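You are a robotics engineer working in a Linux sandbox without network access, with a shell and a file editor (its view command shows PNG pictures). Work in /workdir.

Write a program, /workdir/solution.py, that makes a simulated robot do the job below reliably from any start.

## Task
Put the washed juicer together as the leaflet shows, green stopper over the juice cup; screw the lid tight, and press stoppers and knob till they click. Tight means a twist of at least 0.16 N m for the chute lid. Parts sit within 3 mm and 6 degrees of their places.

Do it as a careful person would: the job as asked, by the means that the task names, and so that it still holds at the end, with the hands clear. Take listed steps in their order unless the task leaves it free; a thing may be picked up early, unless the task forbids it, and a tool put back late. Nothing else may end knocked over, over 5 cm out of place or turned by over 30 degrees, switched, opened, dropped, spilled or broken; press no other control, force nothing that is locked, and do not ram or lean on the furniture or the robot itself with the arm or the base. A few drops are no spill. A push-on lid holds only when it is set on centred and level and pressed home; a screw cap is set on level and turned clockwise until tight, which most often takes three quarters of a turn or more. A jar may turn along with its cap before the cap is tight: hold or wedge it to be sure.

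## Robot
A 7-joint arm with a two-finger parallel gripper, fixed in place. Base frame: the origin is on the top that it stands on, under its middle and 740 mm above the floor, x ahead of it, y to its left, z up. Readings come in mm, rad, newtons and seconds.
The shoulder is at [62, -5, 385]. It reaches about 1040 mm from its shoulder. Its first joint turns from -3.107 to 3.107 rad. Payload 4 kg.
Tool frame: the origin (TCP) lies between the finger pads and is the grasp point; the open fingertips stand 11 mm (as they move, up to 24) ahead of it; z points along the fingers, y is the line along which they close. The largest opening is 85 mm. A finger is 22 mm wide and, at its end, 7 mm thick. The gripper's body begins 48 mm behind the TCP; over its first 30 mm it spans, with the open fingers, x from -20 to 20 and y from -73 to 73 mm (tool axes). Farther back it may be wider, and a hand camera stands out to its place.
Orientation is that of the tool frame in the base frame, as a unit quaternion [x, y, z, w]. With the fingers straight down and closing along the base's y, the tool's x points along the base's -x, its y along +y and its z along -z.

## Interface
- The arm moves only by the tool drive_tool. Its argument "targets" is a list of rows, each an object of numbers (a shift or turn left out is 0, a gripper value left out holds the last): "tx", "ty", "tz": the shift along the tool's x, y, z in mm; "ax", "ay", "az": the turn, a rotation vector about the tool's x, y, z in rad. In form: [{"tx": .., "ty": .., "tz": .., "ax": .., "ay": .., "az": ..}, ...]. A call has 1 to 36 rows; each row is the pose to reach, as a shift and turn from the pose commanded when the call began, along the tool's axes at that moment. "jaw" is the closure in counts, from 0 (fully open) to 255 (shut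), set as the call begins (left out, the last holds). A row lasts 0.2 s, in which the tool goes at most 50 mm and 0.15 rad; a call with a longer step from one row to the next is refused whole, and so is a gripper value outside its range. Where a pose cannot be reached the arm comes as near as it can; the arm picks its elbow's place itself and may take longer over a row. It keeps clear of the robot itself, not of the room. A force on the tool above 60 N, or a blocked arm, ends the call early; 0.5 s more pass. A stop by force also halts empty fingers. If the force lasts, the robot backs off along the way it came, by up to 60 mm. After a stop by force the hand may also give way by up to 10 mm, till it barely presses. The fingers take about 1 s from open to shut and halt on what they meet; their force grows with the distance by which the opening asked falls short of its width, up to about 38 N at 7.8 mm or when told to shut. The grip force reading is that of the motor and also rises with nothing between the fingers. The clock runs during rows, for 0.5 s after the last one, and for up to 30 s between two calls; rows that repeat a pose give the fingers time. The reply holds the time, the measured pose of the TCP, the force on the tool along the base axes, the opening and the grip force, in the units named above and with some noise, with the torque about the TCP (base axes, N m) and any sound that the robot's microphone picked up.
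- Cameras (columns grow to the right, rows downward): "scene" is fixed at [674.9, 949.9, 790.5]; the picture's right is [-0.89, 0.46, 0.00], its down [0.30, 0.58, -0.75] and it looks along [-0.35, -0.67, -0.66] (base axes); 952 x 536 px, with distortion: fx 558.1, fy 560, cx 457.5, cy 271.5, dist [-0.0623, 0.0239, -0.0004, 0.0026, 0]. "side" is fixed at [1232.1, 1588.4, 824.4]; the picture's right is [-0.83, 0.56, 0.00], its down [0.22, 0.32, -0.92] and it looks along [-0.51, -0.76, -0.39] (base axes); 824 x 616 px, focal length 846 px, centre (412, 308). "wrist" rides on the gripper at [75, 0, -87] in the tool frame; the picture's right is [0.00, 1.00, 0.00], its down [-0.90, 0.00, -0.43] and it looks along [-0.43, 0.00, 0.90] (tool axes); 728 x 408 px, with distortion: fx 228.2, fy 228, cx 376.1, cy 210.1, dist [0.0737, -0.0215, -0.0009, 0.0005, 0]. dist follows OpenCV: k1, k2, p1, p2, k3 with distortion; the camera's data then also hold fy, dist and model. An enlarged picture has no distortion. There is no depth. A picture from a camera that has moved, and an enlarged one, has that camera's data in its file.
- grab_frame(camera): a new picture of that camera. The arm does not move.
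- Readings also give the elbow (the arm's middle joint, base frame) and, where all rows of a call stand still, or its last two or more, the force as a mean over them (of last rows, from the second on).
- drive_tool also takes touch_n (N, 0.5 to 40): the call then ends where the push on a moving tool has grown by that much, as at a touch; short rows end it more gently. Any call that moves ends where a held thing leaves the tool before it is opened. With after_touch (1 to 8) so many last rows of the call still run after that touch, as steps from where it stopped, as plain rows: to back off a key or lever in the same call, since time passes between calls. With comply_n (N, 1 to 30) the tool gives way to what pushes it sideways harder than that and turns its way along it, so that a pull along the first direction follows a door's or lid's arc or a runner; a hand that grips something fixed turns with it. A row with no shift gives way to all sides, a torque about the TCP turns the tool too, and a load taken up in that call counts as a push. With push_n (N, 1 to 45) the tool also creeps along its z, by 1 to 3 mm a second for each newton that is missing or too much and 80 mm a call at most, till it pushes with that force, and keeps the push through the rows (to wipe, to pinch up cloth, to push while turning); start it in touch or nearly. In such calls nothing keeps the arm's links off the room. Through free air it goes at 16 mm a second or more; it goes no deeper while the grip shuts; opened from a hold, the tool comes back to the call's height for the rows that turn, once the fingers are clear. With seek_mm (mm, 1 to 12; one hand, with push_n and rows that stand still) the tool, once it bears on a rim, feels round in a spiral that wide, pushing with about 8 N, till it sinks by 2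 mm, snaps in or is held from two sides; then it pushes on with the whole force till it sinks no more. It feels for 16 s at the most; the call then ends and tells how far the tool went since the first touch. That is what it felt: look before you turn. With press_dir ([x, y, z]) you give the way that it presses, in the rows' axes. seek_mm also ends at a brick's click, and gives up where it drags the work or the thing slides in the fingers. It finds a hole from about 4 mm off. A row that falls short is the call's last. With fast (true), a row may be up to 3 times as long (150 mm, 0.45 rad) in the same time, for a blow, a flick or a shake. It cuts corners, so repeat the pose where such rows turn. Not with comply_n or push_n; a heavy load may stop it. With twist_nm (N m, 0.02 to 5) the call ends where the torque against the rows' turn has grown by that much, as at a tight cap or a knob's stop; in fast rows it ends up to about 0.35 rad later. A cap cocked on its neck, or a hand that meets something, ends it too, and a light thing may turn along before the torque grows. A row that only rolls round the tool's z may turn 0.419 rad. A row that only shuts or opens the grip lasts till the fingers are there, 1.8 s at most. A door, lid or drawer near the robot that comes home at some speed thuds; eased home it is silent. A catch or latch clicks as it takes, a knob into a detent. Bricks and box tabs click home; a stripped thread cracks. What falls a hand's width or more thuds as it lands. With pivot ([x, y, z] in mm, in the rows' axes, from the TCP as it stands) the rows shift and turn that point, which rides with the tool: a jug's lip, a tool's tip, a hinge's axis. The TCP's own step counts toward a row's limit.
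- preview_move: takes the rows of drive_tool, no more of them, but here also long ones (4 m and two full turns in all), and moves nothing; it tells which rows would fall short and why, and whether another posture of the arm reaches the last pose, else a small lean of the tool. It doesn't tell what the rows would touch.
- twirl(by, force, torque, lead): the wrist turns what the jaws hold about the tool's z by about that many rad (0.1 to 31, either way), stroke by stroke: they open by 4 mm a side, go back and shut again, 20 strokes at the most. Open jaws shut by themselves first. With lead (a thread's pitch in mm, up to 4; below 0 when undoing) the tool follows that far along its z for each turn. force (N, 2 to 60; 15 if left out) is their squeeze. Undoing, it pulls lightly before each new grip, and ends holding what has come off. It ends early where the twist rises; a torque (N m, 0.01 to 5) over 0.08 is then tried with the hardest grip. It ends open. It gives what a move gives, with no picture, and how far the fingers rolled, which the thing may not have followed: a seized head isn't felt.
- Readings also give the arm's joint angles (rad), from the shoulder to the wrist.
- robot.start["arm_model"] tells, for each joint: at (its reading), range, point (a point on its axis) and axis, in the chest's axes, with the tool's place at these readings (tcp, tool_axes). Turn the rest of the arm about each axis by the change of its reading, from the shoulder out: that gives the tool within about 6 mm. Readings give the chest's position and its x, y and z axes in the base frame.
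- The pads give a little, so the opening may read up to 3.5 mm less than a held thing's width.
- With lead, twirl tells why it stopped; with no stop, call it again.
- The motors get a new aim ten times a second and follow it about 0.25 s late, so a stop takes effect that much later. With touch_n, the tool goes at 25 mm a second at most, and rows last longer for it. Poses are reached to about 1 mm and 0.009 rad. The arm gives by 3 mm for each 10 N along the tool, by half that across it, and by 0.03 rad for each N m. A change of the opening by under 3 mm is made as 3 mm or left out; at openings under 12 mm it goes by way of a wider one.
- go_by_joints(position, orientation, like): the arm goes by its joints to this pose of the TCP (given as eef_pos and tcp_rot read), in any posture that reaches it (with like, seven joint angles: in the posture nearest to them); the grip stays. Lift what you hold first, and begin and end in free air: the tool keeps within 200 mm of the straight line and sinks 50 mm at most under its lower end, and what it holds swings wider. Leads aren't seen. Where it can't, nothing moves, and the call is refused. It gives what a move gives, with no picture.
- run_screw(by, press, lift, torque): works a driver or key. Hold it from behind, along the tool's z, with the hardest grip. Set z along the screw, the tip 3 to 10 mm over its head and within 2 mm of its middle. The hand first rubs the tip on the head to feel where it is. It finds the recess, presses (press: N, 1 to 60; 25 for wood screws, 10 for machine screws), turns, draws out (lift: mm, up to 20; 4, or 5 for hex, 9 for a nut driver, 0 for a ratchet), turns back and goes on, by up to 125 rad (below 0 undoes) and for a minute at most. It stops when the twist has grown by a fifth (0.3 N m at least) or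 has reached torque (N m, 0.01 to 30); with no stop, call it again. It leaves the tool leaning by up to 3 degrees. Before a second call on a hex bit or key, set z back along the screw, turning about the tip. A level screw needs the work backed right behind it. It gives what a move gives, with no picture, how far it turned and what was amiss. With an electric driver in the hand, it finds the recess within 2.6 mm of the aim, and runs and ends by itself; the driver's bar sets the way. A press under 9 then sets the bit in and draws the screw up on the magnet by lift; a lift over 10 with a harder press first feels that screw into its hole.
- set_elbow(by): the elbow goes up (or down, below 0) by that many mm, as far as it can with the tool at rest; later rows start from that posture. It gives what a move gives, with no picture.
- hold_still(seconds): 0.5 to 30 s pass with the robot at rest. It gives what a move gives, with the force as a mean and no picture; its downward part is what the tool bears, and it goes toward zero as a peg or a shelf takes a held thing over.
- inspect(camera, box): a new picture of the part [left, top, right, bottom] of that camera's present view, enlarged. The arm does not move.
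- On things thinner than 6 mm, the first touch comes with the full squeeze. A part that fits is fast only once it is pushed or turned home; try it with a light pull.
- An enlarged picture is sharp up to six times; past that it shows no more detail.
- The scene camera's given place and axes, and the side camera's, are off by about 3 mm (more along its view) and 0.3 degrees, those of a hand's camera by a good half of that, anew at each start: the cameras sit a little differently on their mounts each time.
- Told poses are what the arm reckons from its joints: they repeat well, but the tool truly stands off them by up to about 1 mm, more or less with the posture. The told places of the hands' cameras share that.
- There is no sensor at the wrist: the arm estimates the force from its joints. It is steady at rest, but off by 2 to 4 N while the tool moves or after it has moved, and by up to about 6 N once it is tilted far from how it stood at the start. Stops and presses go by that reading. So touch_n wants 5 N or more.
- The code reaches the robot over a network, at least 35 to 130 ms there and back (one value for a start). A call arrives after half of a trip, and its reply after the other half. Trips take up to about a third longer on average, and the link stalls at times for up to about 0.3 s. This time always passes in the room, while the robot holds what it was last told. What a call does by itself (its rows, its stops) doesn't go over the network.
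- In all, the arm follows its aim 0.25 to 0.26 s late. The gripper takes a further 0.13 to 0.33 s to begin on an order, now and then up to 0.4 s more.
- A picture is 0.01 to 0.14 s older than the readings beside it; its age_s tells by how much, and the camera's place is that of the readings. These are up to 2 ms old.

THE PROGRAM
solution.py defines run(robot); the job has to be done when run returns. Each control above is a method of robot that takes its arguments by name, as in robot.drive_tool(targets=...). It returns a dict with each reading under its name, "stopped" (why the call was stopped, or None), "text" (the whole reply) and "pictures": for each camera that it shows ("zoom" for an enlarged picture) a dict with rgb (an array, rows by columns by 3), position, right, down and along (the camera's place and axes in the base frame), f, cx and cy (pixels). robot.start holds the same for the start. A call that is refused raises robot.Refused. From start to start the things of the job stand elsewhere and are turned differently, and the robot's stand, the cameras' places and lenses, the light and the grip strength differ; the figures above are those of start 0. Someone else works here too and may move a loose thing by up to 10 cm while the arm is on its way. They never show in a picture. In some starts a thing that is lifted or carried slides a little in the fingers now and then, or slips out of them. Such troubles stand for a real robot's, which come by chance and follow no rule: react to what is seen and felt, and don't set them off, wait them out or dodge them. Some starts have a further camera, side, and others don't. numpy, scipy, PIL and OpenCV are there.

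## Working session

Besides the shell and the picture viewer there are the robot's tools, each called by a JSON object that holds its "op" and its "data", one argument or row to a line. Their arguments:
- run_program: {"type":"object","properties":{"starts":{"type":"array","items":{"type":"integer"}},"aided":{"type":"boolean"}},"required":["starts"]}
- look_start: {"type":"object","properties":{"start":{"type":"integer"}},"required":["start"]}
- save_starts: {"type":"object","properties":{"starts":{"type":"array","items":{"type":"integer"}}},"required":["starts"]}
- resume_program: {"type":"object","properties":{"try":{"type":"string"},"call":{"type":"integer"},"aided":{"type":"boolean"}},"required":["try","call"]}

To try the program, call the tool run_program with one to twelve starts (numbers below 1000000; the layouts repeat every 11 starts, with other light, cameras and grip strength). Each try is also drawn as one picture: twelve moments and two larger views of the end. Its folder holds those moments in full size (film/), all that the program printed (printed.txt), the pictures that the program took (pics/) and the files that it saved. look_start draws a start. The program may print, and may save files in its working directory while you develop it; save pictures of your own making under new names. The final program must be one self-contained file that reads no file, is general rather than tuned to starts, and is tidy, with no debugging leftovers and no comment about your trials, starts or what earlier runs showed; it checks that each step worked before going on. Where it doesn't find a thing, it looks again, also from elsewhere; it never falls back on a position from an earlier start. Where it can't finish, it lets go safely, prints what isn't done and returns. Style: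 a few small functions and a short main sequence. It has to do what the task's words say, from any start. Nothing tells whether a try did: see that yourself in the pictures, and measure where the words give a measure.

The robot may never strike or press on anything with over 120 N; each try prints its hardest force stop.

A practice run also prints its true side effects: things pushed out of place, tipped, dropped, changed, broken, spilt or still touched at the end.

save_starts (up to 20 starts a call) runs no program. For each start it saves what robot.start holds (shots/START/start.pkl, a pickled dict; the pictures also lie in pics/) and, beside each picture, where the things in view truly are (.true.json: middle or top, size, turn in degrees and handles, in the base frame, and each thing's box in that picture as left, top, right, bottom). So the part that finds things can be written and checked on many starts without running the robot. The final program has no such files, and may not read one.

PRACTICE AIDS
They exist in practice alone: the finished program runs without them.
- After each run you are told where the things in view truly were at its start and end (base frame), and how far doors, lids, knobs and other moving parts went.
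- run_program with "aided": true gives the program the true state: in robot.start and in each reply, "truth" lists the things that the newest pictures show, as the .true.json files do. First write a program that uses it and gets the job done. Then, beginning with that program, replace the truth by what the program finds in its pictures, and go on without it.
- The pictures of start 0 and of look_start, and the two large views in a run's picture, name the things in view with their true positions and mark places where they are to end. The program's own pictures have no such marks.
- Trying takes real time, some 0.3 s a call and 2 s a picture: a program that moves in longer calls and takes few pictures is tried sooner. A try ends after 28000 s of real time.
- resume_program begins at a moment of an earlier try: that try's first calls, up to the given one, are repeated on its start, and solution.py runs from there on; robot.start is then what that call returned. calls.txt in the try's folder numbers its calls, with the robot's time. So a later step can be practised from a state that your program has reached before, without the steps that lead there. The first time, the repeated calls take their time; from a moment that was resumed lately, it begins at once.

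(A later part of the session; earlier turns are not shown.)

```bash
cd /workdir; cat src/70_look.py src/75_grasp.py
```

```text
# ---------------------------------------------------------------- looking

FOUND = 0.38


def ball(thing, spare):
    """Points round a thing that a picture of it should hold."""
    return (thing.corners[::5, None] + spare * np.vstack([np.eye(3), -np.eye(3)])).reshape(-1, 3)


def survey(arm, table, stations):
    """Overlapping pictures across the mat, taken at these places along it."""
    views, (along, across, _) = [], table.mat[:3, :3].T
    stations = sorted(stations, reverse=bool(carry(inverse(table.mat), place_of(arm.tool))[0] > np.mean(stations)))
    for index, x in enumerate(stations):
        travel(arm, table, viewpoint(arm, table, carry(table.mat, np.array([x, -10, 30])), 480, Z + across * 0.2 * (-1) ** index, across))
        views.append(arm.picture(carry(table.mat, np.transpose(combinations([x], [-table.half[1] - 70, table.half[1] + 60], [0, 80])))))
    return views


def whole_length(table, count):
    return np.linspace(-1, 1, count) * (table.half[0] + 60)


def balance_colours(arm, table, views):
    x, y, z = combinations(*(np.linspace(-half, half, 40) for half in table.half), [MAT_TOP])
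    pixels = [view.project(carry(table.mat, np.c_[x, y, z])) for view in views]
    arm.gains = MAT_COLOUR / np.percentile(np.vstack([sample(view.rgb, at)[view.holds(at)] for view, at in zip(views, pixels)]), 60, 0)


def trace_mat(table, views):
    """Fits the mat's sides to where its blue ends in close pictures."""
    equations, steps = [], np.arange(-30, 30) + 0.5
    for outward in (X, -X, Y, -Y):
        reach, side = abs(outward[:2]) @ table.half, np.cross(Z, outward)
        along = np.linspace(-1, 1, 60) * (abs(side[:2]) @ table.half)
        points = carry(table.mat, Z * MAT_TOP + along[:, None, None] * side + (reach + steps[:, None]) * outward)
        for view in views:
            pixels = view.project(points)
            blue = sample(view.tones, pixels) @ [-1, 1, 0] > 0.07
            good = view.holds(pixels).all(1) & blue[:, 0] & (np.diff(blue).sum(1) == 1)
            if carry(inverse(table.mat), place_of(view.camera)) @ outward < reach:
                equations += [(*outward[:2], -at, *abs(outward[:2]), count - 30) for at, count in zip(along[good], blue[good].sum(1))]
    equations = np.vstack([equations, 0.1 * np.eye(5, 6)])
    change = least_squares(lambda change: equations[:, :5] @ change - equations[:, 5], np.zeros(5), loss="soft_l1", f_scale=0.5).x
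    table.mat, table.half = table.mat @ pose(Z * change[2], (*change[:2], 0)), table.half + change[3:]


def calibrate(arm, table, views):
    """Finds how the hand's camera sits on its mount, from views of the motor base with the hand turned several ways."""
    base = table.things["base"]
    along, across, _ = base.frame[:3, :3].T
    for side, wide in ((along / 2, across), (0, along), (-along / 2, across), (-across / 2, along)):
        travel(arm, table, viewpoint(arm, table, base.middle, 330, Z + side, wide))
        views = views + [arm.picture(base.corners)]
    table.things["base"] = refine(settle(base, views, []), views, [], (0, 0, 0.1, 5, 5, 0), camera_slack=(0.004,) * 3 + (2, 2, 3))


def locate(table, names, views):
    """Puts those of the named things on the table that the pictures show, and returns the rest."""
    for name in names:
        score, thing = search(name, views, table)
        if score > FOUND:
            table.things[name] = thing
    return [name for name in names if name not in table.things]


def look_for(arm, table, names, rounds):
    """Searches round by round of pictures until the named things are found."""
    views = []
    for stations in rounds:
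        views = views + survey(arm, table, stations) if names else views
        names = locate(table, names, views)
    if set(names) & set(PARTS):
        raise Trouble("I can't find the " + ", the ".join(names))


def look_again(arm, table, names):
    """Finds things that are not where they were, looking near their old places first."""
    old = [carry(inverse(table.mat), table.things.pop(name).middle)[0] for name in names if name in table.things]
    stations = whole_length(table, 11)
    near = np.min(abs(stations[:, None] - np.array(old + [1e9])), 1) < 210
    look_for(arm, table, [name for name in SHAPES if name in names], [each for each in (stations[near], stations[~near], whole_length(table, 8)) if len(each)])


def look_over_table(arm):
    """Finds the mat, the motor base and all the parts."""
    table = Table(*find_mat(View(arm.robot.start["pictures"]["scene"])))
    views = survey(arm, table, whole_length(table, 10))
    balance_colours(arm, table, views)
    if locate(table, ["base"], views):
        look_for(arm, table, ["base"], [whole_length(table, 13)])
    calibrate(arm, table, views)
    trace_mat(table, views)
    look_for(arm, table, locate(table, list(SHAPES)[1:], views), [whole_length(table, 13)])
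    return table


def close_views(arm, table, thing, sides):
    views = []
    for side in sides:
        travel(arm, table, viewpoint(arm, table, thing.middle, 215 + thing.shape.size, side))
        views.append(arm.picture(ball(thing, 15)))
    return views


def study(arm, table, name):
    """Measures a loose part from two sides, after finding it again if it is gone. Returns the pictures."""
    for _ in range(3):
        thing, others = table.things[name], table.others(name)
        sideways = np.cross(Z, unit((thing.middle - SHOULDER) * [1, 1, 0]))
        sideways *= np.sign(sideways @ (place_of(arm.tool) - thing.middle)) or 1
        views = close_views(arm, table, thing, [Z + 0.6 * sideways, Z - 0.6 * sideways])
        thing = settle(nudged(thing, views, others), views, others, 2)
        log('study', name, agreement(thing, views, others), thing.middle, axis_of(thing.frame))  #dev
        if min(agreement(thing, [view], others)[0] for view in views) > 0.25:
            table.things[name] = thing
            return views
        look_again(arm, table, [name])
    raise Trouble("it is never where I last saw it")


def nudged(thing, views, others, axes=(X, Y), span=4.8):
    """The thing shifted along two axes to where it matches the pictures best."""
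    steps = np.arange(-span, span + 0.1, 0.8 if span < 7 else 1)
    offsets = np.transpose(combinations(steps, steps)) @ axes
    scores = agreement(thing, views, others, 1, offsets) - 0.003 * length(offsets)
    return Thing(thing.shape, shift(offsets[np.argmax(scores)]) @ thing.frame)

# ---------------------------------------------------------------- the parts, and how to hold them

@dataclass
class Part:
    """Where a part goes, on which thing, and where the fingers may close on it.

    They close to the width on a line from low to high, given as (radius, height); at radius 0 they span the part."""
    on: str
    at: tuple
    width: float
    low: tuple
    high: tuple
    lean: float = np.pi  # how far the hand may lean against that line
    squeeze: float = 7.5
    finish: str = ""


PARTS = {  # in the order of the leaflet
    "knob": Part("base", (122, 55, 9), 25.6, (0, 1), (0, 14), finish="press"),
    "brush": Part("base", (-122, 55, 8), 20, (0, 20), (0, 50)),
    "juice cup": Part("base", (100, 0, 8), 59, (0, 50), (0, 85), squeeze=6),
    "pulp cup": Part("base", (-100, 0, 8), 59, (0, 50), (0, 85), squeeze=6),
    "sieve": Part("juice cup", (0, 0, 65), 59.6, (0, 20), (0, 30)),
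    "drum": Part("base", (0, 0, 115.7), 4.2, (49.7, 25), (49.7, 55), lean=0.45),
    "yellow stopper": Part("drum", (-81, 0, 21.5), 18, (0, 14.5), (0, 25), finish="press"),
    "green stopper": Part("drum", (81, 0, 21.5), 18, (0, 14.5), (0, 25), finish="press"),
    "seal": Part("base", (0, 0, 115.7), 23.4, (0, 1.5), (0, 18.5), squeeze=5),
    "wiper": Part("drum", (0, 0, 3), 8, (42.4, 53), (42.4, 65), lean=0.45),
    "strainer": Part("drum", (0, 0, 3), 77.4, (0, 68), (0, 79)),
    "auger": Part("base", (0, 0, 136), 17.8, (0, 53), (0, 70)),
    "lid": Part("drum", (0, 0, 47), 40, (0, 87), (0, 112), lean=0, squeeze=40, finish="screw"),
    "hopper": Part("lid", (0, 0, 85), 4.3, (27, 23.3), (45, 40.3), lean=0.45),
    "pusher": Part("lid", (0, 0, 56), 40, (0, 57), (0, 91))}
GAP = 7  # between each open finger and the part
BACK_OFF = 60


def opened(part):
    return min(part.width + 2 * GAP, FULLY_OPEN)


def holds(name):
    """Tool poses in a part's frame that close on it, and what speaks against each."""
    part, shape = PARTS[name], SHAPES[name]
    (low_radius, low), (radius, high) = part.low, part.high
    span = np.hypot(radius - low_radius, high - low)
    leans = [lean for lean in np.arange(-15, 16) * np.pi / 16 if abs(lean) <= part.lean]
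    lean, down, depth, roll = combinations(leans, span * np.array([0.25, 0.5, 0.75]), [2, 4, 7, 11, 16], [0, np.pi] if radius else [0])
    line = shift((0, radius, high)) @ about(X, -np.arctan2(radius - low_radius, high - low))
    tools = line @ shift(-np.outer(down, Z)) @ about(Y, np.pi + lean) @ about(Z, roll) @ shift(np.outer(depth - tip_reach(part.width), Z))
    touched = carry(inverse(tools) @ line, -np.outer(np.arange(0.25, span, 0.5), Z)) - Z * tip_reach(part.width)
    contact = np.sum((abs(touched[..., 0]) < 10.5) & (touched[..., 2] < -0.5) & (touched[..., 2] > -35), 1) / 2
    own = [np.min(shape.distance(carry(tools @ shift(-Z * back), centres)) - radii, 1)
           for back, (centres, radii) in [(0, hand_spheres(part.width))] + [(back, hand_spheres(opened(part))) for back in (0, 10, 25, 45)]]
    good = (contact >= 6) & (own[0] > -2.5) & (np.min(own[1:], 0) > 2)
    cost = 30 / np.maximum(contact, 1) + abs(lean) * (4 if radius else 0.8) + 0.5 * (depth < 3) * (abs(lean) > 0.1)
    return tools[good], cost[good]


def awkwardness(table, tools, width, opening, skip):
    """What speaks against tool poses at which the fingers close or open: the reach, the lean, and things in the way."""
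    cost = np.where(axis_of(tools)[:, 2] < -0.05, 0.8 * angle_between(axis_of(tools), -Z) ** 2 + 2 * abs(tools[:, 2, 1]), np.inf)
    back, gaps = tools @ shift(-Z * BACK_OFF), np.full(len(tools), 12.0)
    poses = [(tools, width), (tools, opening), (back, opening), (shift(Z * 60) @ back, opening), (shift(Z * 50) @ tools, width),
             (shift(Z * 20) @ tools, width), (tools @ shift(-Z * 15), opening), (tools @ shift(-Z * 35), opening)]
    for index, (each, jaw) in enumerate(poses):
        left = np.isfinite(cost) & (gaps > 0.3)
        if left.any():
            gaps[left] = np.minimum(gaps[left], table.clearance(each[left], hand_spheres(jaw), skip))
            cost[left] += postures(each[left])[1] / 2 if index in (0, 2, 4) else 0
    return np.where(gaps > 0.3, cost + 5 / (np.maximum(gaps, 0) + 0.7), np.inf)


def plan_move(table, name, goal):
    """The best way to take a part from where it is to a goal: its cost, the tool's pose in the part's frame, and the part's final frame."""
    part, thing = PARTS[name], table.things[name]
    tools, cost = holds(name)
    spins = about(Z, full_turn(24))
    spun = (spins[None] @ tools[:, None]).reshape(-1, 4, 4)
    picking = awkwardness(table, thing.frame @ spun, part.width, opened(part), name).reshape(len(tools), -1)
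    placing = np.full(picking.shape, np.inf)
    useful = np.isfinite(picking).any(1)
    placing[useful] = awkwardness(table, goal @ spun[np.repeat(useful, 24)], part.width, opened(part) - 4, name).reshape(-1, 24)
    turning = np.zeros((24, 24)) if thing.shape.round else np.where(np.eye(24), 0, np.inf)
    total = cost[:, None, None] + picking[:, :, None] + placing[:, None, :] + turning
    hold, first, last = np.unravel_index(np.argmin(total), total.shape)
    log('plan', name, 'cost', cost[hold].round(1), picking[hold, first].round(1), placing[hold, last].round(1))  #dev
    return total.min(), spins[first] @ tools[hold], goal @ spins[last] @ inverse(spins[first])


def resting_places(table, name):
    """Poses for a part, standing and lying, on the freest spot of the mat that is easy to reach."""
    shape = SHAPES[name]
    x, y, z = combinations(*(np.arange(50 - half, half - 50, 15) for half in table.half), [MAT_TOP])
    spots = carry(table.mat, np.c_[x, y, z])
    room = np.min([np.min([thing.distance(spots + Z * up) for up in (8, 40)], 0) for thing in table.others(name)], 0) - shape.radius
    spot = spots[np.argmax(np.minimum(room, 70) - 0.2 * abs(length(spots[:, :2] - SHOULDER[:2]) - 480))]
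    towards_robot = about(Z, np.arctan2(*(SHOULDER - spot)[1::-1]))
    return [shift(spot)] * ("stopper" not in name) + [shift(spot + Z * shape.radius) @ towards_robot @ about(Y, np.pi / 2) @ shift(-shape.middle)]


def plan(table, name, goal):
    """The next move of a part: straight to its goal if that goes well, else to where it can be taken anew."""
    moves = [(*plan_move(table, name, goal), True)]
    for rest in resting_places(table, name):
        if min(move[0] for move in moves) > 16:
            cost, hold, frame = plan_move(table, name, rest)
            moves.append((cost + 6 + 10 * (axis_of(rest) @ axis_of(table.things[name].frame) > 0.9), hold, frame, False))
    cost, *move = min(moves, key=lambda move: move[0])
    if not np.isfinite(cost):
        raise Trouble("I can't get the fingers round it")
    return move
```

```bash
cd /workdir; cat src/80_handle.py; for f in dev/build.sh dev/tail_log.py dev/t_cached.py dev/t_study.py dev/data.py dev/p3.py dev/fake.py; do echo "#### $f"; cat $f; done
```

```text
# ---------------------------------------------------------------- picking up and putting down

def check_surroundings(arm, table, name):
    """Looks round a part for loose things that are not where they were; finds them again, and tells whether any had moved."""
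    centre = table.things[name].middle
    view = arm.picture(centre + 200 * np.vstack([np.eye(3)[:2], -np.eye(3)[:2]]))
    nearby = {other: thing for other, thing in table.things.items() if other not in table.fitted and length(thing.middle - centre) < 230}
    doubtful = [other for other, thing in nearby.items() if missing(thing, view, table.others(other))]
    log('doubtful', doubtful)  #dev
    if doubtful:
        look_again(arm, table, doubtful)
    return bool(doubtful)


def missing(thing, view, others):
    tallies = tally(view, thing, others, 2.5, np.zeros((1, 3)))[:, 0]
    whole = thing.shape.edges(carry(inverse(thing.frame), place_of(view.camera)))[2].sum()
    return tallies[1] > 0.4 * whole and rating(tallies) < 0.22


def pick_up(arm, table, name, hold, views):
    """Closes on a part, after a last look from just before it, and lifts it."""
    part, thing, others = PARTS[name], table.things[name], table.others(name)
    travel(arm, table, thing.frame @ hold @ shift(-Z * BACK_OFF), opened(part))
    if check_surroundings(arm, table, name):
        raise Trouble("things near it have moved")
    view = arm.picture(ball(thing, 15))
    thing = table.things[name] = settle(thing, views + [view], others, 1.5)
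    log('before', name, agreement(thing, [view], others), thing.middle, axis_of(thing.frame))  #dev
    if missing(thing, view, others):
        raise Trouble("it has moved")
    grasp = thing.frame @ hold
    arm.home_in(grasp @ shift(-Z * BACK_OFF))
    arm.glide(grasp, touch_n=9)
    if arm.stopped:
        raise Trouble("the fingers met something")
    arm.home_in(grasp)
    arm.set_jaw(part.width - part.squeeze)
    if not max(1.2, part.width - 5.5) < arm.opening < part.width + 3:
        raise Trouble(f"the fingers closed to {arm.opening} mm")
    held = inverse(arm.tool) @ thing.frame
    arm.load = Thing(thing.shape, shift(Y * (inverse(hold) - held)[1, 3]) @ held)
    del table.things[name]
    arm.follow(np.array([arm.tool, shift(Z * 50) @ arm.tool]))


def check_load(arm, name):
    """Measures how the part sits in the fingers, where it may have slid or swung."""
    part, thing = PARTS[name], Thing(arm.load.shape, arm.tool @ arm.load.frame)
    view = arm.picture(ball(thing, 12))
    pads = arm.tool @ shift(Z * (tip_reach(part.width) - 8))
    swung = [Thing(thing.shape, pads @ about(Y, angle) @ inverse(pads) @ thing.frame) for angle in (0, 0.1, -0.1, 0.2, -0.2, 0.35, -0.35)]
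    best = 0, None
    for guess in swung:
        guess = nudged(guess, [view], [], pads[:3, [0, 2]].T, 8)
        guess = refine(guess, [view], [], (0.015, 0.06, 0.015, 2, 0.4, 2), pads, 1.5)
        score = agreement(guess, [view], [], 1)[0]
        best = (score, guess) if score > 1.07 * best[0] else best
    log('load', name, round(best[0], 2), 'moved', place_of(inverse(pads) @ best[1].frame @ inverse(thing.frame) @ pads), turn_of(inverse(pads) @ best[1].frame @ inverse(thing.frame) @ pads) * 57.3)  #dev
    if best[0] > 0.25:
        arm.load = Thing(thing.shape, inverse(arm.tool) @ best[1].frame)


def entry_height(table, shape, goal):
    """How far above its goal a part that comes straight down first nears anything."""
    lifts = np.arange(0, 100, 2.0)
    gaps = table.clearance(shift(np.outer(lifts, Z)) @ goal, (shape.corners, np.zeros(len(shape.corners))))
    return lifts[gaps < 4].max(initial=0)


def put_down(arm, table, name, goal):
    """Lowers the part in the fingers to its goal until it bears, and lets go."""
    part, shape = PARTS[name], SHAPES[name]
    entry = entry_height(table, shape, goal)
    travel(arm, table, shift(Z * (entry + 20)) @ goal @ inverse(arm.load.frame))
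    check_load(arm, name)
    seated = goal @ inverse(arm.load.frame)
    arm.home_in(shift(Z * (entry + 3)) @ seated)
    arm.glide(shift(-Z * 4) @ seated, step=4, touch_n=7)
    log('down', name, 'entry', entry, 'off', place_of(arm.tool) - place_of(seated))  #dev
    table.things[name], arm.load = Thing(shape, arm.tool @ arm.load.frame), None
    arm.set_jaw(opened(part) - 4)
    arm.glide(arm.tool @ shift(-Z * BACK_OFF))


def press(arm, table, name):
    """Presses a part home with the shut fingers."""
    thing = table.things[name]
    azimuth, lean, roll = combinations(full_turn(8), [0, 0.15, 0.3], full_turn(12))
    tools = (shift(carry(thing.frame, Z * thing.shape.height)) @ about(Z, azimuth) @ about(Y, np.pi + lean) @ about(Z, roll + azimuth)
             @ shift(-Z * tip_reach(0)))
    on_top = tools[np.argmin(awkwardness(table, tools, 0, 0, name) + 10 * lean + postures(tools, arm.joints)[1])]
    travel(arm, table, shift(Z * 25) @ on_top, 0)
    arm.set_jaw(0)
    arm.glide(shift(-Z * 25) @ on_top, step=3, touch_n=35)
    log('pressed', name, place_of(arm.tool) - place_of(on_top))  #dev
    arm.glide(shift(Z * 40) @ on_top)


def measure(arm, table, name):
    thing, others = table.things[name], table.others(name)
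    across = table.things["base"].frame[:3, 1]
    views = close_views(arm, table, thing, [Z - 0.6 * across, Z + 0.3 * across])
    thing = refine(thing, views, others, (0.05, 0.05, 0.05, 3, 3, 3), reach=2.5)
    base = inverse(table.things["base"].frame) @ thing.frame
    log('measured', name, agreement(thing, views, others), place_of(base), turn_of(base) * 57.3, 'tilt', angle_between(axis_of(base), Z) * 57.3)  #dev
    return thing


def goal_of(table, name):
    return table.things[PARTS[name].on].frame @ shift(PARTS[name].at)


def fit_part(arm, table, name):
    """Brings a part to its place, by way of the mat if it has to be taken anew."""
    for _ in range(6):
        try:
            views = study(arm, table, name)
            hold, goal, final = plan(table, name, goal_of(table, name))
            pick_up(arm, table, name, hold, views)
            put_down(arm, table, name, goal)
            if final:
                table.fitted.append(name)
                if PARTS[name].finish == "press":
                    press(arm, table, name)
                measure(arm, table, name)
                table.things[name] = Thing(SHAPES[name], goal)
                return
        except Trouble as trouble:
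            print(f"{name}: {trouble}")
            log(f"{name}: {trouble}")  #dev
            arm.set_jaw(opened(PARTS[name]))
            arm.glide(arm.tool @ shift(-Z * 40))
            if name not in table.things:
                look_again(arm, table, [name])
    raise Trouble(f"the {name} is not in place")
#### dev/build.sh
#!/bin/bash
cd /workdir; if [ -n "$1" ]; then cat src/*.py dev/tail_log.py "$@" > solution.py; else cat src/*.py | grep -v '#dev$' > solution.py; fi
python3 -c "import ast;ast.parse(open('solution.py').read())"
#### dev/tail_log.py

# ---- dev
import pickle, time
def log(*x):
    with open('log.txt','a') as f: print(*x,file=f)
np.set_printoptions(suppress=True,precision=2,linewidth=200)
def brief(t):
    t=t.replace('\n',' | ')+' |'
    for k in ('elbow','chest position','chest axes',"joints allow a turn about the tool's z of",'tcp_rot'): t=re.sub(r'\| '+k+r': [^|]*','',t)
    for a,b in (('eef_pos','p'),('joint angles','q'),('grip_width','w'),('gripper_force','gf'),('torque','T'),('mean force','mF'),('force: ','F: '),(': ',' ')): t=t.replace(a,b)
    return t
class Spy:
    def __init__(s,r): s.r=r; s.start=r.start; s.Refused=r.Refused; s.n=0
    def __getattr__(s,k):
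        def f(**kw):
            s.n+=1
            try: r=getattr(s.r,k)(**kw)
            except s.r.Refused as e:
                log(f'#{s.n} {k} REFUSED',e); raise
            o={a:(len(b) if a=='targets' else b) for a,b in kw.items() if a not in('position','orientation','like','camera')}
            log(f'#{s.n}',k[:5],*[f'{a}={b}' for a,b in o.items()],brief(r['text']) if 'eef_pos' in r else '')
            return r
        return f
#### dev/t_cached.py
import json,glob
def layout_of(robot):
    h=[t for t in robot.start['truth'] if 'auger' in t['name'] or 'hopper' in t['name']][0]
    for n in range(11):
        for t in json.load(open(f'/workdir/shots/{n}/pics/000_scene.true.json'))['things']:
            if t['name']==h['name'] and length(np.subtract(t['centre'],h['centre']))<2: return n
def cached_table(robot,arm):
    n=layout_of(robot); mat,half,F=pickle.load(open(f'/workdir/tmp/found{n}.pkl','rb'))
    table=Table(F['base']@shift((0,-50,-12)),np.array([450.,180])); table.things={k:Thing(SHAPES[k],f) for k,f in F.items()}
    j=table.things['juice cup']
    if j.frame[2,2]<0: table.things['juice cup']=Thing(j.shape,shift(np.r_[j.middle[:2],12]))
    views=survey(arm,table,[-200,200]); balance_colours(arm,table,views); calibrate(arm,table,views)
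    log('layout',n,'cam',place_of(arm.camera_error),turn_of(arm.camera_error)*1e3,arm.gains)
    return table
def dump(v): return dict(rgb=v.rgb,f=v.f,centre=v.centre,told=v.told,opening=v.opening)
#### dev/t_study.py
def run(robot):
    arm=Arm(Spy(robot)); table=cached_table(robot,arm); out={}
    for name in sorted(PARTS,key=lambda k:carry(inverse(table.mat),table.things[k].middle)[0]):
        thing=table.things[name]
        sideways = np.cross(Z, unit((thing.middle - SHOULDER) * [1, 1, 0]))
        sideways *= np.sign(sideways @ (place_of(arm.tool) - thing.middle)) or 1
        try: out[name]=[dump(v) for v in close_views(arm, table, thing, [Z + 0.6 * sideways, Z - 0.6 * sideways])]
        except Trouble as t: log(name,t); print(name,t)
    pickle.dump(dict(views=out,error=arm.camera_error,gains=arm.gains,base=table.things['base'].frame),open('study.pkl','wb'))
#### dev/data.py
import sys,glob,json,pickle,re,numpy as np,cv2,importlib,os,types
from PIL import Image
np.set_printoptions(suppress=True,precision=2,linewidth=200)
def load():
    m=types.ModuleType('S'); sys.modules['S']=m
    src=''.join(open(f).read() for f in sorted(glob.glob('/workdir/src/*.py')))
    open('/workdir/tmp/S_%d.py'%os.getuid(),'w').write(src)
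    exec(compile(src,'/workdir/tmp/S_%d.py'%os.getuid(),'exec'),m.__dict__); return m
S=load(); S.log=lambda *a: None
KEY={'clear juice cup':'juice cup','black pulp cup':'pulp cup','green froth sieve':'sieve','juicer drum':'drum','orange shaft seal':'seal','grey wiper frame':'wiper','mesh strainer':'strainer','brown auger':'auger','red hopper':'hopper','black pusher':'pusher','mesh brush':'brush','green juice stopper':'green stopper','yellow pulp stopper':'yellow stopper','chute lid':'lid','speed knob':'knob','juicer motor base':'base'}
def truth(n):
    out={}
    for f in glob.glob(f'/workdir/shots/{n%11}/pics/*.true.json'):
        for t in json.load(open(f))['things']:
            if t['name'] in KEY: out[KEY[t['name']]]=t
    return out
class Eye:
    def __init__(s): s.camera_error=np.eye(4); s.opening=85.; s.gains=np.ones(3)
def pic(f):
    p=json.load(open(f[:-4]+'.json')); p['rgb']=np.array(Image.open(f).convert('RGB')); return p
def views(run,eye=None,pat='*_zoom.png'):
    eye=eye or Eye()
    return [S.View(pic(f),eye) for f in sorted(glob.glob(f'{run}/pics/{pat}'))]
def survey(n):
    return views(f'/workdir/runs/007_start{n+11}')
def draw(v,things,scale=2,sp=1.5,img=None):
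    im=cv2.resize(v.rgb,None,fx=scale,fy=scale,interpolation=cv2.INTER_CUBIC) if img is None else img
    for t in things:
        p,_,w=t.shape.edges(S.carry(S.inverse(t.frame),S.place_of(v.camera)))
        for (x,y),k in zip((v.project(S.carry(t.frame,p))+.5)*scale-.5,w):
            if abs(x)<5000 and abs(y)<5000: cv2.circle(im,(int(round(x*16)),int(round(y*16))),10,(255,0,255) if k>.5 else (0,255,255),-1,cv2.LINE_AA,4)
    return im
def crop(v,t,size=360,things=None,sp=3):
    c=v.project(t.middle); r=max(np.abs(v.project(S.carry(t.frame,t.shape.corners))-c).max()*1.15,10)
    k=size/2/r; M=np.array([[k,0,size/2-k*c[0]],[0,k,size/2-k*c[1]]])
    im=cv2.warpAffine(v.rgb,M,(size,size),flags=cv2.INTER_CUBIC)
    for u in things if things is not None else [t]:
        p,_,w=u.shape.edges(S.carry(S.inverse(u.frame),S.place_of(v.camera)))
        for (x,y),q in zip(v.project(S.carry(u.frame,p))*k+M[:,2],w):
            if abs(x)<5000 and abs(y)<5000: cv2.circle(im,(int(round(x*16)),int(round(y*16))),12,(255,0,255) if q>.5 else (0,255,255),-1,cv2.LINE_AA,4)
    return im
def sheet(ims,cols,out,labels=None):
    h,w=max(i.shape[0] for i in ims),max(i.shape[1] for i in ims); o=np.zeros((h*((len(ims)+cols-1)//cols),w*cols,3),'u1')
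    for i,m in enumerate(ims):
        y,x=i//cols*h,i%cols*w; o[y:y+m.shape[0],x:x+m.shape[1]]=m
        if labels: cv2.putText(o,str(labels[i]),(x+3,y+14),cv2.FONT_HERSHEY_SIMPLEX,.45,(255,255,0),1,cv2.LINE_AA)
    Image.fromarray(o).save('/workdir/pics/'+out)
#### dev/p3.py
from data import *
import time
from multiprocessing import Pool
def setup(n):
    vs=survey(n)[:10]; arm=vs[0].arm
    table=S.Table(*S.find_mat(S.View(pic(f'/workdir/runs/007_start{n+11}/pics/000_scene.png'))))
    x,y=S.combinations(np.linspace(-1,1,60),np.linspace(-1,1,24)); P=S.carry(table.mat,np.c_[x*table.half[0],y*table.half[1],0*x+12])
    c=np.vstack([S.sample(v.rgb,v.project(P)[v.holds(v.project(P))]) for v in vs])
    arm.gains=S.MAT_COLOUR/np.percentile(c,60,0)
    return vs,table
def err(t,th):
    if t is None or th is None: return ''
    c=S.carry(th.frame,th.shape.corners); tilt=np.degrees(S.angle_between(S.axis_of(th.frame),S.Z))
    mid=th.middle; e=mid-t['centre']
    bad=S.length(e)>4.5 or abs(tilt-t['tilt'])>8
    return f"e {e.round(1)} tilt {tilt:.0f}/{t['tilt']} low {c[:,2].min():.1f}"+(' BAD' if bad else '')
def one(n):
    cv2.setNumThreads(1)
    vs,table=setup(n); T=truth(n); out=[]
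    for k in S.SHAPES:
        t0=time.time(); sc,th=S.search(k,vs,table)
        if th: table.things[k]=th
        if k=='base':
            table.things[k]=th=S.refine(th,vs,[],(0,0,.1,5,5,0),camera_slack=(.003,)*3+(1.5,)*3); S.trace_mat(table,vs); print(n,'mat',table.half,S.carry(S.inverse(th.frame),S.place_of(table.mat)),np.degrees(S.turn_of(S.inverse(th.frame)@table.mat)[2]))
        print(f"{n} {k:15} {sc:.2f} {time.time()-t0:.1f}s {err(T.get(k),th) or (th and S.carry(S.inverse(table.things['base'].frame),th.middle))}",flush=True)
    pickle.dump((table.mat,table.half,{k:t.frame for k,t in table.things.items()}),open(f'/workdir/tmp/found{n}.pkl','wb'))
    return out
if __name__=='__main__':
    with Pool(2) as p:
        for o in p.imap(one,[int(a) for a in sys.argv[1:]]): print('\n'.join(o),flush=True)
#### dev/fake.py
import pickle,sys,numpy as np
from scipy.spatial.transform import Rotation as Rot
sys.path.insert(0,'/workdir')
import solution as S
class Fake:
    class Refused(Exception): pass
    def __init__(s,n):
        s.start=pickle.load(open(f'/workdir/shots/{n}/start.pkl','rb')); s.T=S.pose(Rot.from_quat(s.start['tcp_rot']).as_rotvec(),s.start['eef_pos']); s.q=np.array(s.start['joint angles']); s.t=0; s.w=85.
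    def reply(s):
        return {'eef_pos':s.T[:3,3],'tcp_rot':Rot.from_matrix(s.T[:3,:3]).as_quat(),'joint angles':s.q,'elbow':S.SHOULDER+[0,0,400],'grip_width':s.w,'force':[0,0,0],'torque':[0,0,0],'text':f't: {s.t:.1f} {s.T[:3,3].round()} {s.q.round(2)}','stopped':None}
    def drive_tool(s,targets,fast=False,jaw=None,**kw):
        T0=s.T; k=3 if fast else 1
        for r in targets:
            T=T0@S.pose([r[a] for a in('ax','ay','az')],[r[a] for a in('tx','ty','tz')]); D=S.inverse(s.T)@T
            assert S.length(D[:3,3])<=50*k and (S.length(S.turn_of(D))<=.15*k or S.length(D[:3,3])<.01),(D,)
            s.T=T; s.q=S.postures(T[None],s.q)[0][0]; s.t+=.2
        s.t+=.5
        if jaw is not None: s.w=85*(1-jaw/255)
        return s.reply()
    def inspect(s,camera,box):
        C=s.T@S.CAMERA; z=728/(box[2]-box[0])
        return {'text':'','pictures':{'zoom':dict(rgb=np.zeros((408,728,3),'u1'),f=228.2*z,cx=(376.1-box[0])*z,cy=(210.1-box[1])*z,position=C[:3,3],right=C[:3,0],down=C[:3,1],along=C[:3,2])}}
```

View /workdir/start0/pics/000_scene.png

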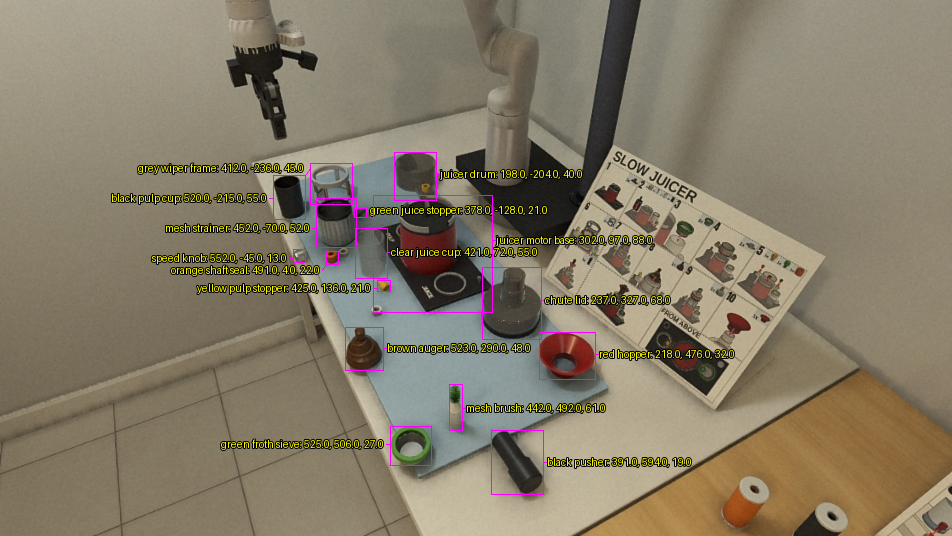

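```bash
cd /workdir; ls runs; ls runs/008_start22; head -50 runs/008_start22/log.txt | cut -c1-220; for s in 22 24 25 26 29 30; do grep -c 'go_by' runs/008_start$s/log.txt; grep -c 'set_e' runs/008_start$s/log.txt;  grep layout runs/008_start$s/log.txt; done
```

```text
002_start0
003_start0
004_start0
005_start0
006_start0
007_start11
007_start12
007_start13
007_start14
007_start15
007_start16
007_start17
007_start18
007_start19
007_start20
007_start21
008_start22
008_start24
008_start25
008_start26
008_start29
008_start30
calls.txt
film
film.png
log.txt
pics
printed.txt
solution.py
study.pkl
#1 drive targets=8 fast=True t 2.9 | p [286.2, 245.3, 399.9] | F [-0.7, 0.3, 0.2] | T [-0.06, -0.13, -0.02] | w 85.2 | gf 0.1 | q [0.988, -0.14, 0.166, 2.058, 0.002, 0.915, 0.771] |
#2 inspe box=[233, 89, 496, 236] 
#3 drive targets=8 fast=True t 5.8 | p [438.1, -154.7, 403.1] | F [0.8, 0.6, -1.2] | T [-0.02, 0.04, 0.22] | w 85.2 | gf 0.1 | q [-0.098, 0.49, 0.628, 1.342, -0.33, 1.696, 2.269] |
#4 inspe box=[252, 88, 512, 233] 
#5 drive targets=7 fast=True t 8.4 | p [301.9, 139.6, 318.1] | F [-1.2, 0.1, 1.1] | T [0.26, -0.34, 0.1] | w 85.2 | gf 0.1 | q [1.045, 0.117, 0.424, 2.07, 0.101, 1.065, 0.895] |
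#6 inspe box=[211, 36, 541, 221] 
#7 drive targets=8 fast=True t 11.0 | p [296.1, 97.5, 320.9] | F [1.8, 0.3, 0.4] | T [0.18, 0.33, 0.05] | w 85.2 | gf 0.1 | q [0.923, -0.059, 0.503, 2.213, 0.049, 0.946, -0.454] |
#8 inspe box=[279, 104, 474, 214] 
#9 drive targets=8 fast=True t 13.5 | p [302.1, 59.0, 318.5] | F [0.1, -1.0, -0.4] | T [0.2, 0.07, 0.06] | w 85.2 | gf 0.0 | q [0.644, -0.058, 0.588, 2.234, -0.159, 0.955, -1.536] |
#10 inspe box=[214, 35, 537, 216] 
#11 drive targets=8 fast=True t 16.2 | p [341.6, 97.7, 317.5] | F [-0.3, -1.8, 0.6] | T [0.37, -0.22, 0.13] | w 85.2 | gf 0.0 | q [0.625, 0.206, 0.405, 1.965, -0.126, 1.152, -0.154] |
#12 inspe box=[267, 93, 484, 215] 
layout 0 cam [0.6  0.35 1.23] [-0.26  1.46  3.73] [1.23 1.24 1.25]
#13 drive targets=6 fast=True t 20.0 | p [415.2, -165.0, 208.8] | F [-1.6, 1.2, 1.1] | T [0.0, -0.16, 0.31] | w 85.2 | gf 0.0 | q [0.29, 0.552, 0.545, 2.056, 0.269, 0.618, 0.4] |
#14 inspe box=[267, 97, 484, 219] 
#15 drive targets=11 fast=True t 23.2 | p [361.2, -271.3, 211.4] | F [1.0, 0.4, 0.0] | T [-0.01, 0.33, -0.06] | w 85.2 | gf 0.1 | q [-0.634, 0.599, 0.581, 1.95, -0.853, 1.03, 0.131] |
#16 inspe box=[267, 97, 483, 219] 
#17 drive targets=2 fast=True t 24.5 | p [448.9, -249.8, 208.8] | F [0.2, -0.7, -1.2] | T [0.18, 0.16, 0.12] | w 85.2 | gf 0.1 | q [-0.609, 0.632, 0.414, 1.88, -0.948, 0.956, 0.407] |
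#18 inspe box=[287, 116, 456, 210] 
#19 drive targets=11 fast=True t 27.6 | p [533.3, -164.5, 219.2] | F [-0.6, -0.1, 1.1] | T [0.04, -0.36, 0.1] | w 85.2 | gf 0.1 | q [0.103, 0.719, 0.358, 1.56, 0.171, 0.969, 0.88] |
#20 inspe box=[290, 113, 470, 214] 
#21 drive targets=5 fast=True t 29.5 | p [271.7, -174.3, 242.3] | F [-1.0, 0.3, -0.5] | T [0.11, -0.32, 0.01] | w 85.2 | gf 0.1 | q [-0.099, 0.374, 0.4, 2.122, 0.164, 0.927, 1.141] |
#22 inspe box=[257, 84, 490, 215] 
#23 drive targets=15 fast=True t 33.4 | p [125.6, -229.6, 243.9] | F [0.4, 0.8, 2.0] | T [-0.04, 0.16, 0.0] | w 85.2 | gf 0.1 | q [-0.846, 0.365, 1.114, 2.349, -0.702, 1.038, 0.084] |
#24 set_e by=200 t 35.2 | p [125.8, -230.0, 244.3] | F [-1.2, -0.4, 1.5] | T [0.06, -0.11, 0.0] | w 85.2 | gf 0.0 | q [-1.159, 0.262, 0.675, 2.337, -0.59, 0.922, -0.103] | out of reach, approached as far as the arm can r
#25 inspe box=[262, 95, 473, 213] 
#26 drive targets=5 fast=True t 37.9 | p [357.7, -149.0, 157.1] | F [-2.0, -1.1, 1.9] | T [0.11, -0.2, -0.05] | w 85.2 | gf 0.0 | q [-0.581, 0.572, 0.293, 2.227, -0.911, 0.668, -0.326] |
#27 inspe box=[315, 128, 436, 196] 
#28 drive targets=13 fast=True t 41.5 | p [381.8, -93.4, 160.7] | F [-2.8, 0.1, -1.2] | T [-0.04, -0.49, 0.12] | w 85.2 | gf 0.1 | q [0.152, 0.588, 0.161, 2.136, 0.466, 0.616, 0.389] |
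#29 inspe box=[317, 122, 439, 190] 
#30 drive targets=10 fast=True t 45.2 | p [432.5, -122.6, 217.8] | F [0.6, -0.7, 1.1] | T [-0.1, 0.02, -0.08] | w 85.2 | gf 0.1 | q [-0.44, 0.546, 0.241, 1.913, -0.606, 0.962, -0.127] |
#31 inspe box=[274, 105, 471, 215] 
#32 drive targets=12 fast=True t 49.4 | p [432.3, -14.5, 216.7] | F [-2.0, 0.2, 1.1] | T [0.03, -0.28, 0.14] | w 85.2 | gf 0.0 | q [0.29, 0.456, 0.012, 2.089, 0.609, 0.719, 0.436] |
#33 inspe box=[280, 105, 482, 218] 
#34 drive targets=2 fast=True t 51.6 | p [549.8, -14.7, 155.7] | F [-1.0, -1.6, 0.2] | T [0.1, -0.3, 0.01] | w 85.2 | gf 0.2 | q [-0.08, 0.836, -0.443, 1.648, 0.836, 1.005, 0.756] |
#35 inspe box=[313, 123, 434, 191] 
#36 drive targets=15 fast=True t 55.6 | p [548.0, -72.4, 152.9] | F [0.2, -0.9, 1.0] | T [0.07, 0.05, 0.05] | w 85.2 | gf 0.1 | q [-0.415, 0.822, -0.094, 1.573, -0.347, 0.906, -0.986] |
#37 inspe box=[315, 125, 436, 193] 
#38 drive targets=2 fast=True t 57.1 | p [511.1, -26.0, 164.7] | F [1.0, -1.6, 0.3] | T [0.18, -0.01, 0.13] | w 85.2 | gf 0.0 | q [-0.281, 0.763, 0.01, 1.663, -0.424, 0.956, -1.358] |
#39 drive targets=1 fast=True t 58.7 | p [511.2, -25.9, 153.8] | F [-0.4, -0.7, -1.2] | T [0.05, -0.22, 0.26] | w 85.2 | gf 0.1 | q [-0.284, 0.789, 0.009, 1.658, -0.428, 0.948, -1.349] |
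#40 inspe box=[315, 126, 436, 194] 
#41 drive targets=15 fast=True t 62.7 | p [471.2, 36.8, 164.3] | F [1.2, -0.6, 0.3] | T [0.03, -0.06, -0.11] | w 85.2 | gf 0.0 | q [0.143, 0.677, -0.333, 1.958, 0.867, 0.822, 0.099] |
#42 drive targets=1 fast=True t 63.5 | p [470.2, 36.5, 153.8] | F [-1.3, 0.4, -0.2] | T [0.07, -0.35, 0.43] | w 85.2 | gf 0.0 | q [0.154, 0.7, -0.318, 1.962, 0.881, 0.803, 0.068] |
#43 inspe box=[317, 126, 438, 194] 
#44 drive targets=13 fast=True t 67.2 | p [421.9, 23.7, 219.9] | F [0.0, -0.7, 0.6] | T [0.08, -0.04, -0.02] | w 85.2 | gf 0.1 | q [-0.335, 0.464, -0.124, 2.047, -0.445, 0.766, -1.009] |
#45 inspe box=[284, 109, 470, 213] 
#46 drive targets=12 fast=True t 70.6 | p [383.5, 136.3, 211.2] | F [-1.4, -0.4, 0.1] | T [0.06, -0.3, 0.07] | w 85.2 | gf 0.0 | q [0.496, 0.553, -0.372, 2.032, 0.75, 0.976, -0.55] |
#47 inspe box=[299, 116, 468, 211] 
#48 drive targets=8 fast=True t 73.2 | p [421.3, 169.8, 161.1] | F [0.3, -0.7, 1.4] | T [0.21, -0.16, 0.31] | w 85.2 | gf 0.1 | q [0.264, 0.789, -0.675, 1.915, 0.974, 1.045, 0.799] |
#49 set_e by=200 t 74.8 | p [421.6, 170.1, 161.0] | F [-1.2, -1.3, 1.4] | T [0.37, -0.4, 0.2] | w 85.2 | gf 0.0 | q [0.476, 0.696, -0.34, 1.922, 0.773, 0.874, 0.977] | out of reach, approached as far as the arm can row 1
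0
2
layout 0 cam [0.6  0.35 1.23] [-0.26  1.46  3.73] [1.23 1.24 1.25]
0
3
layout 2 cam [-0.92 -0.35  0.75] [-0.7   3.8   2.56] [0.84 0.89 0.93]
0
0
layout 3 cam [-0.74  0.77  1.93] [ 0.2  -0.65  3.21] [1.03 1.06 1.15]
0
1
layout 4 cam [ 0.42 -0.92 -1.8 ] [-0.04  0.87 -1.35] [0.89 0.94 0.99]
0
3
layout 7 cam [-1.65  1.19 -2.44] [1.71 0.34 3.71] [1.18 1.2  1.27]
0
3
layout 8 cam [-0.73  2.17 -0.45] [-1.5   0.57 -1.15] [0.92 0.92 0.91]
```

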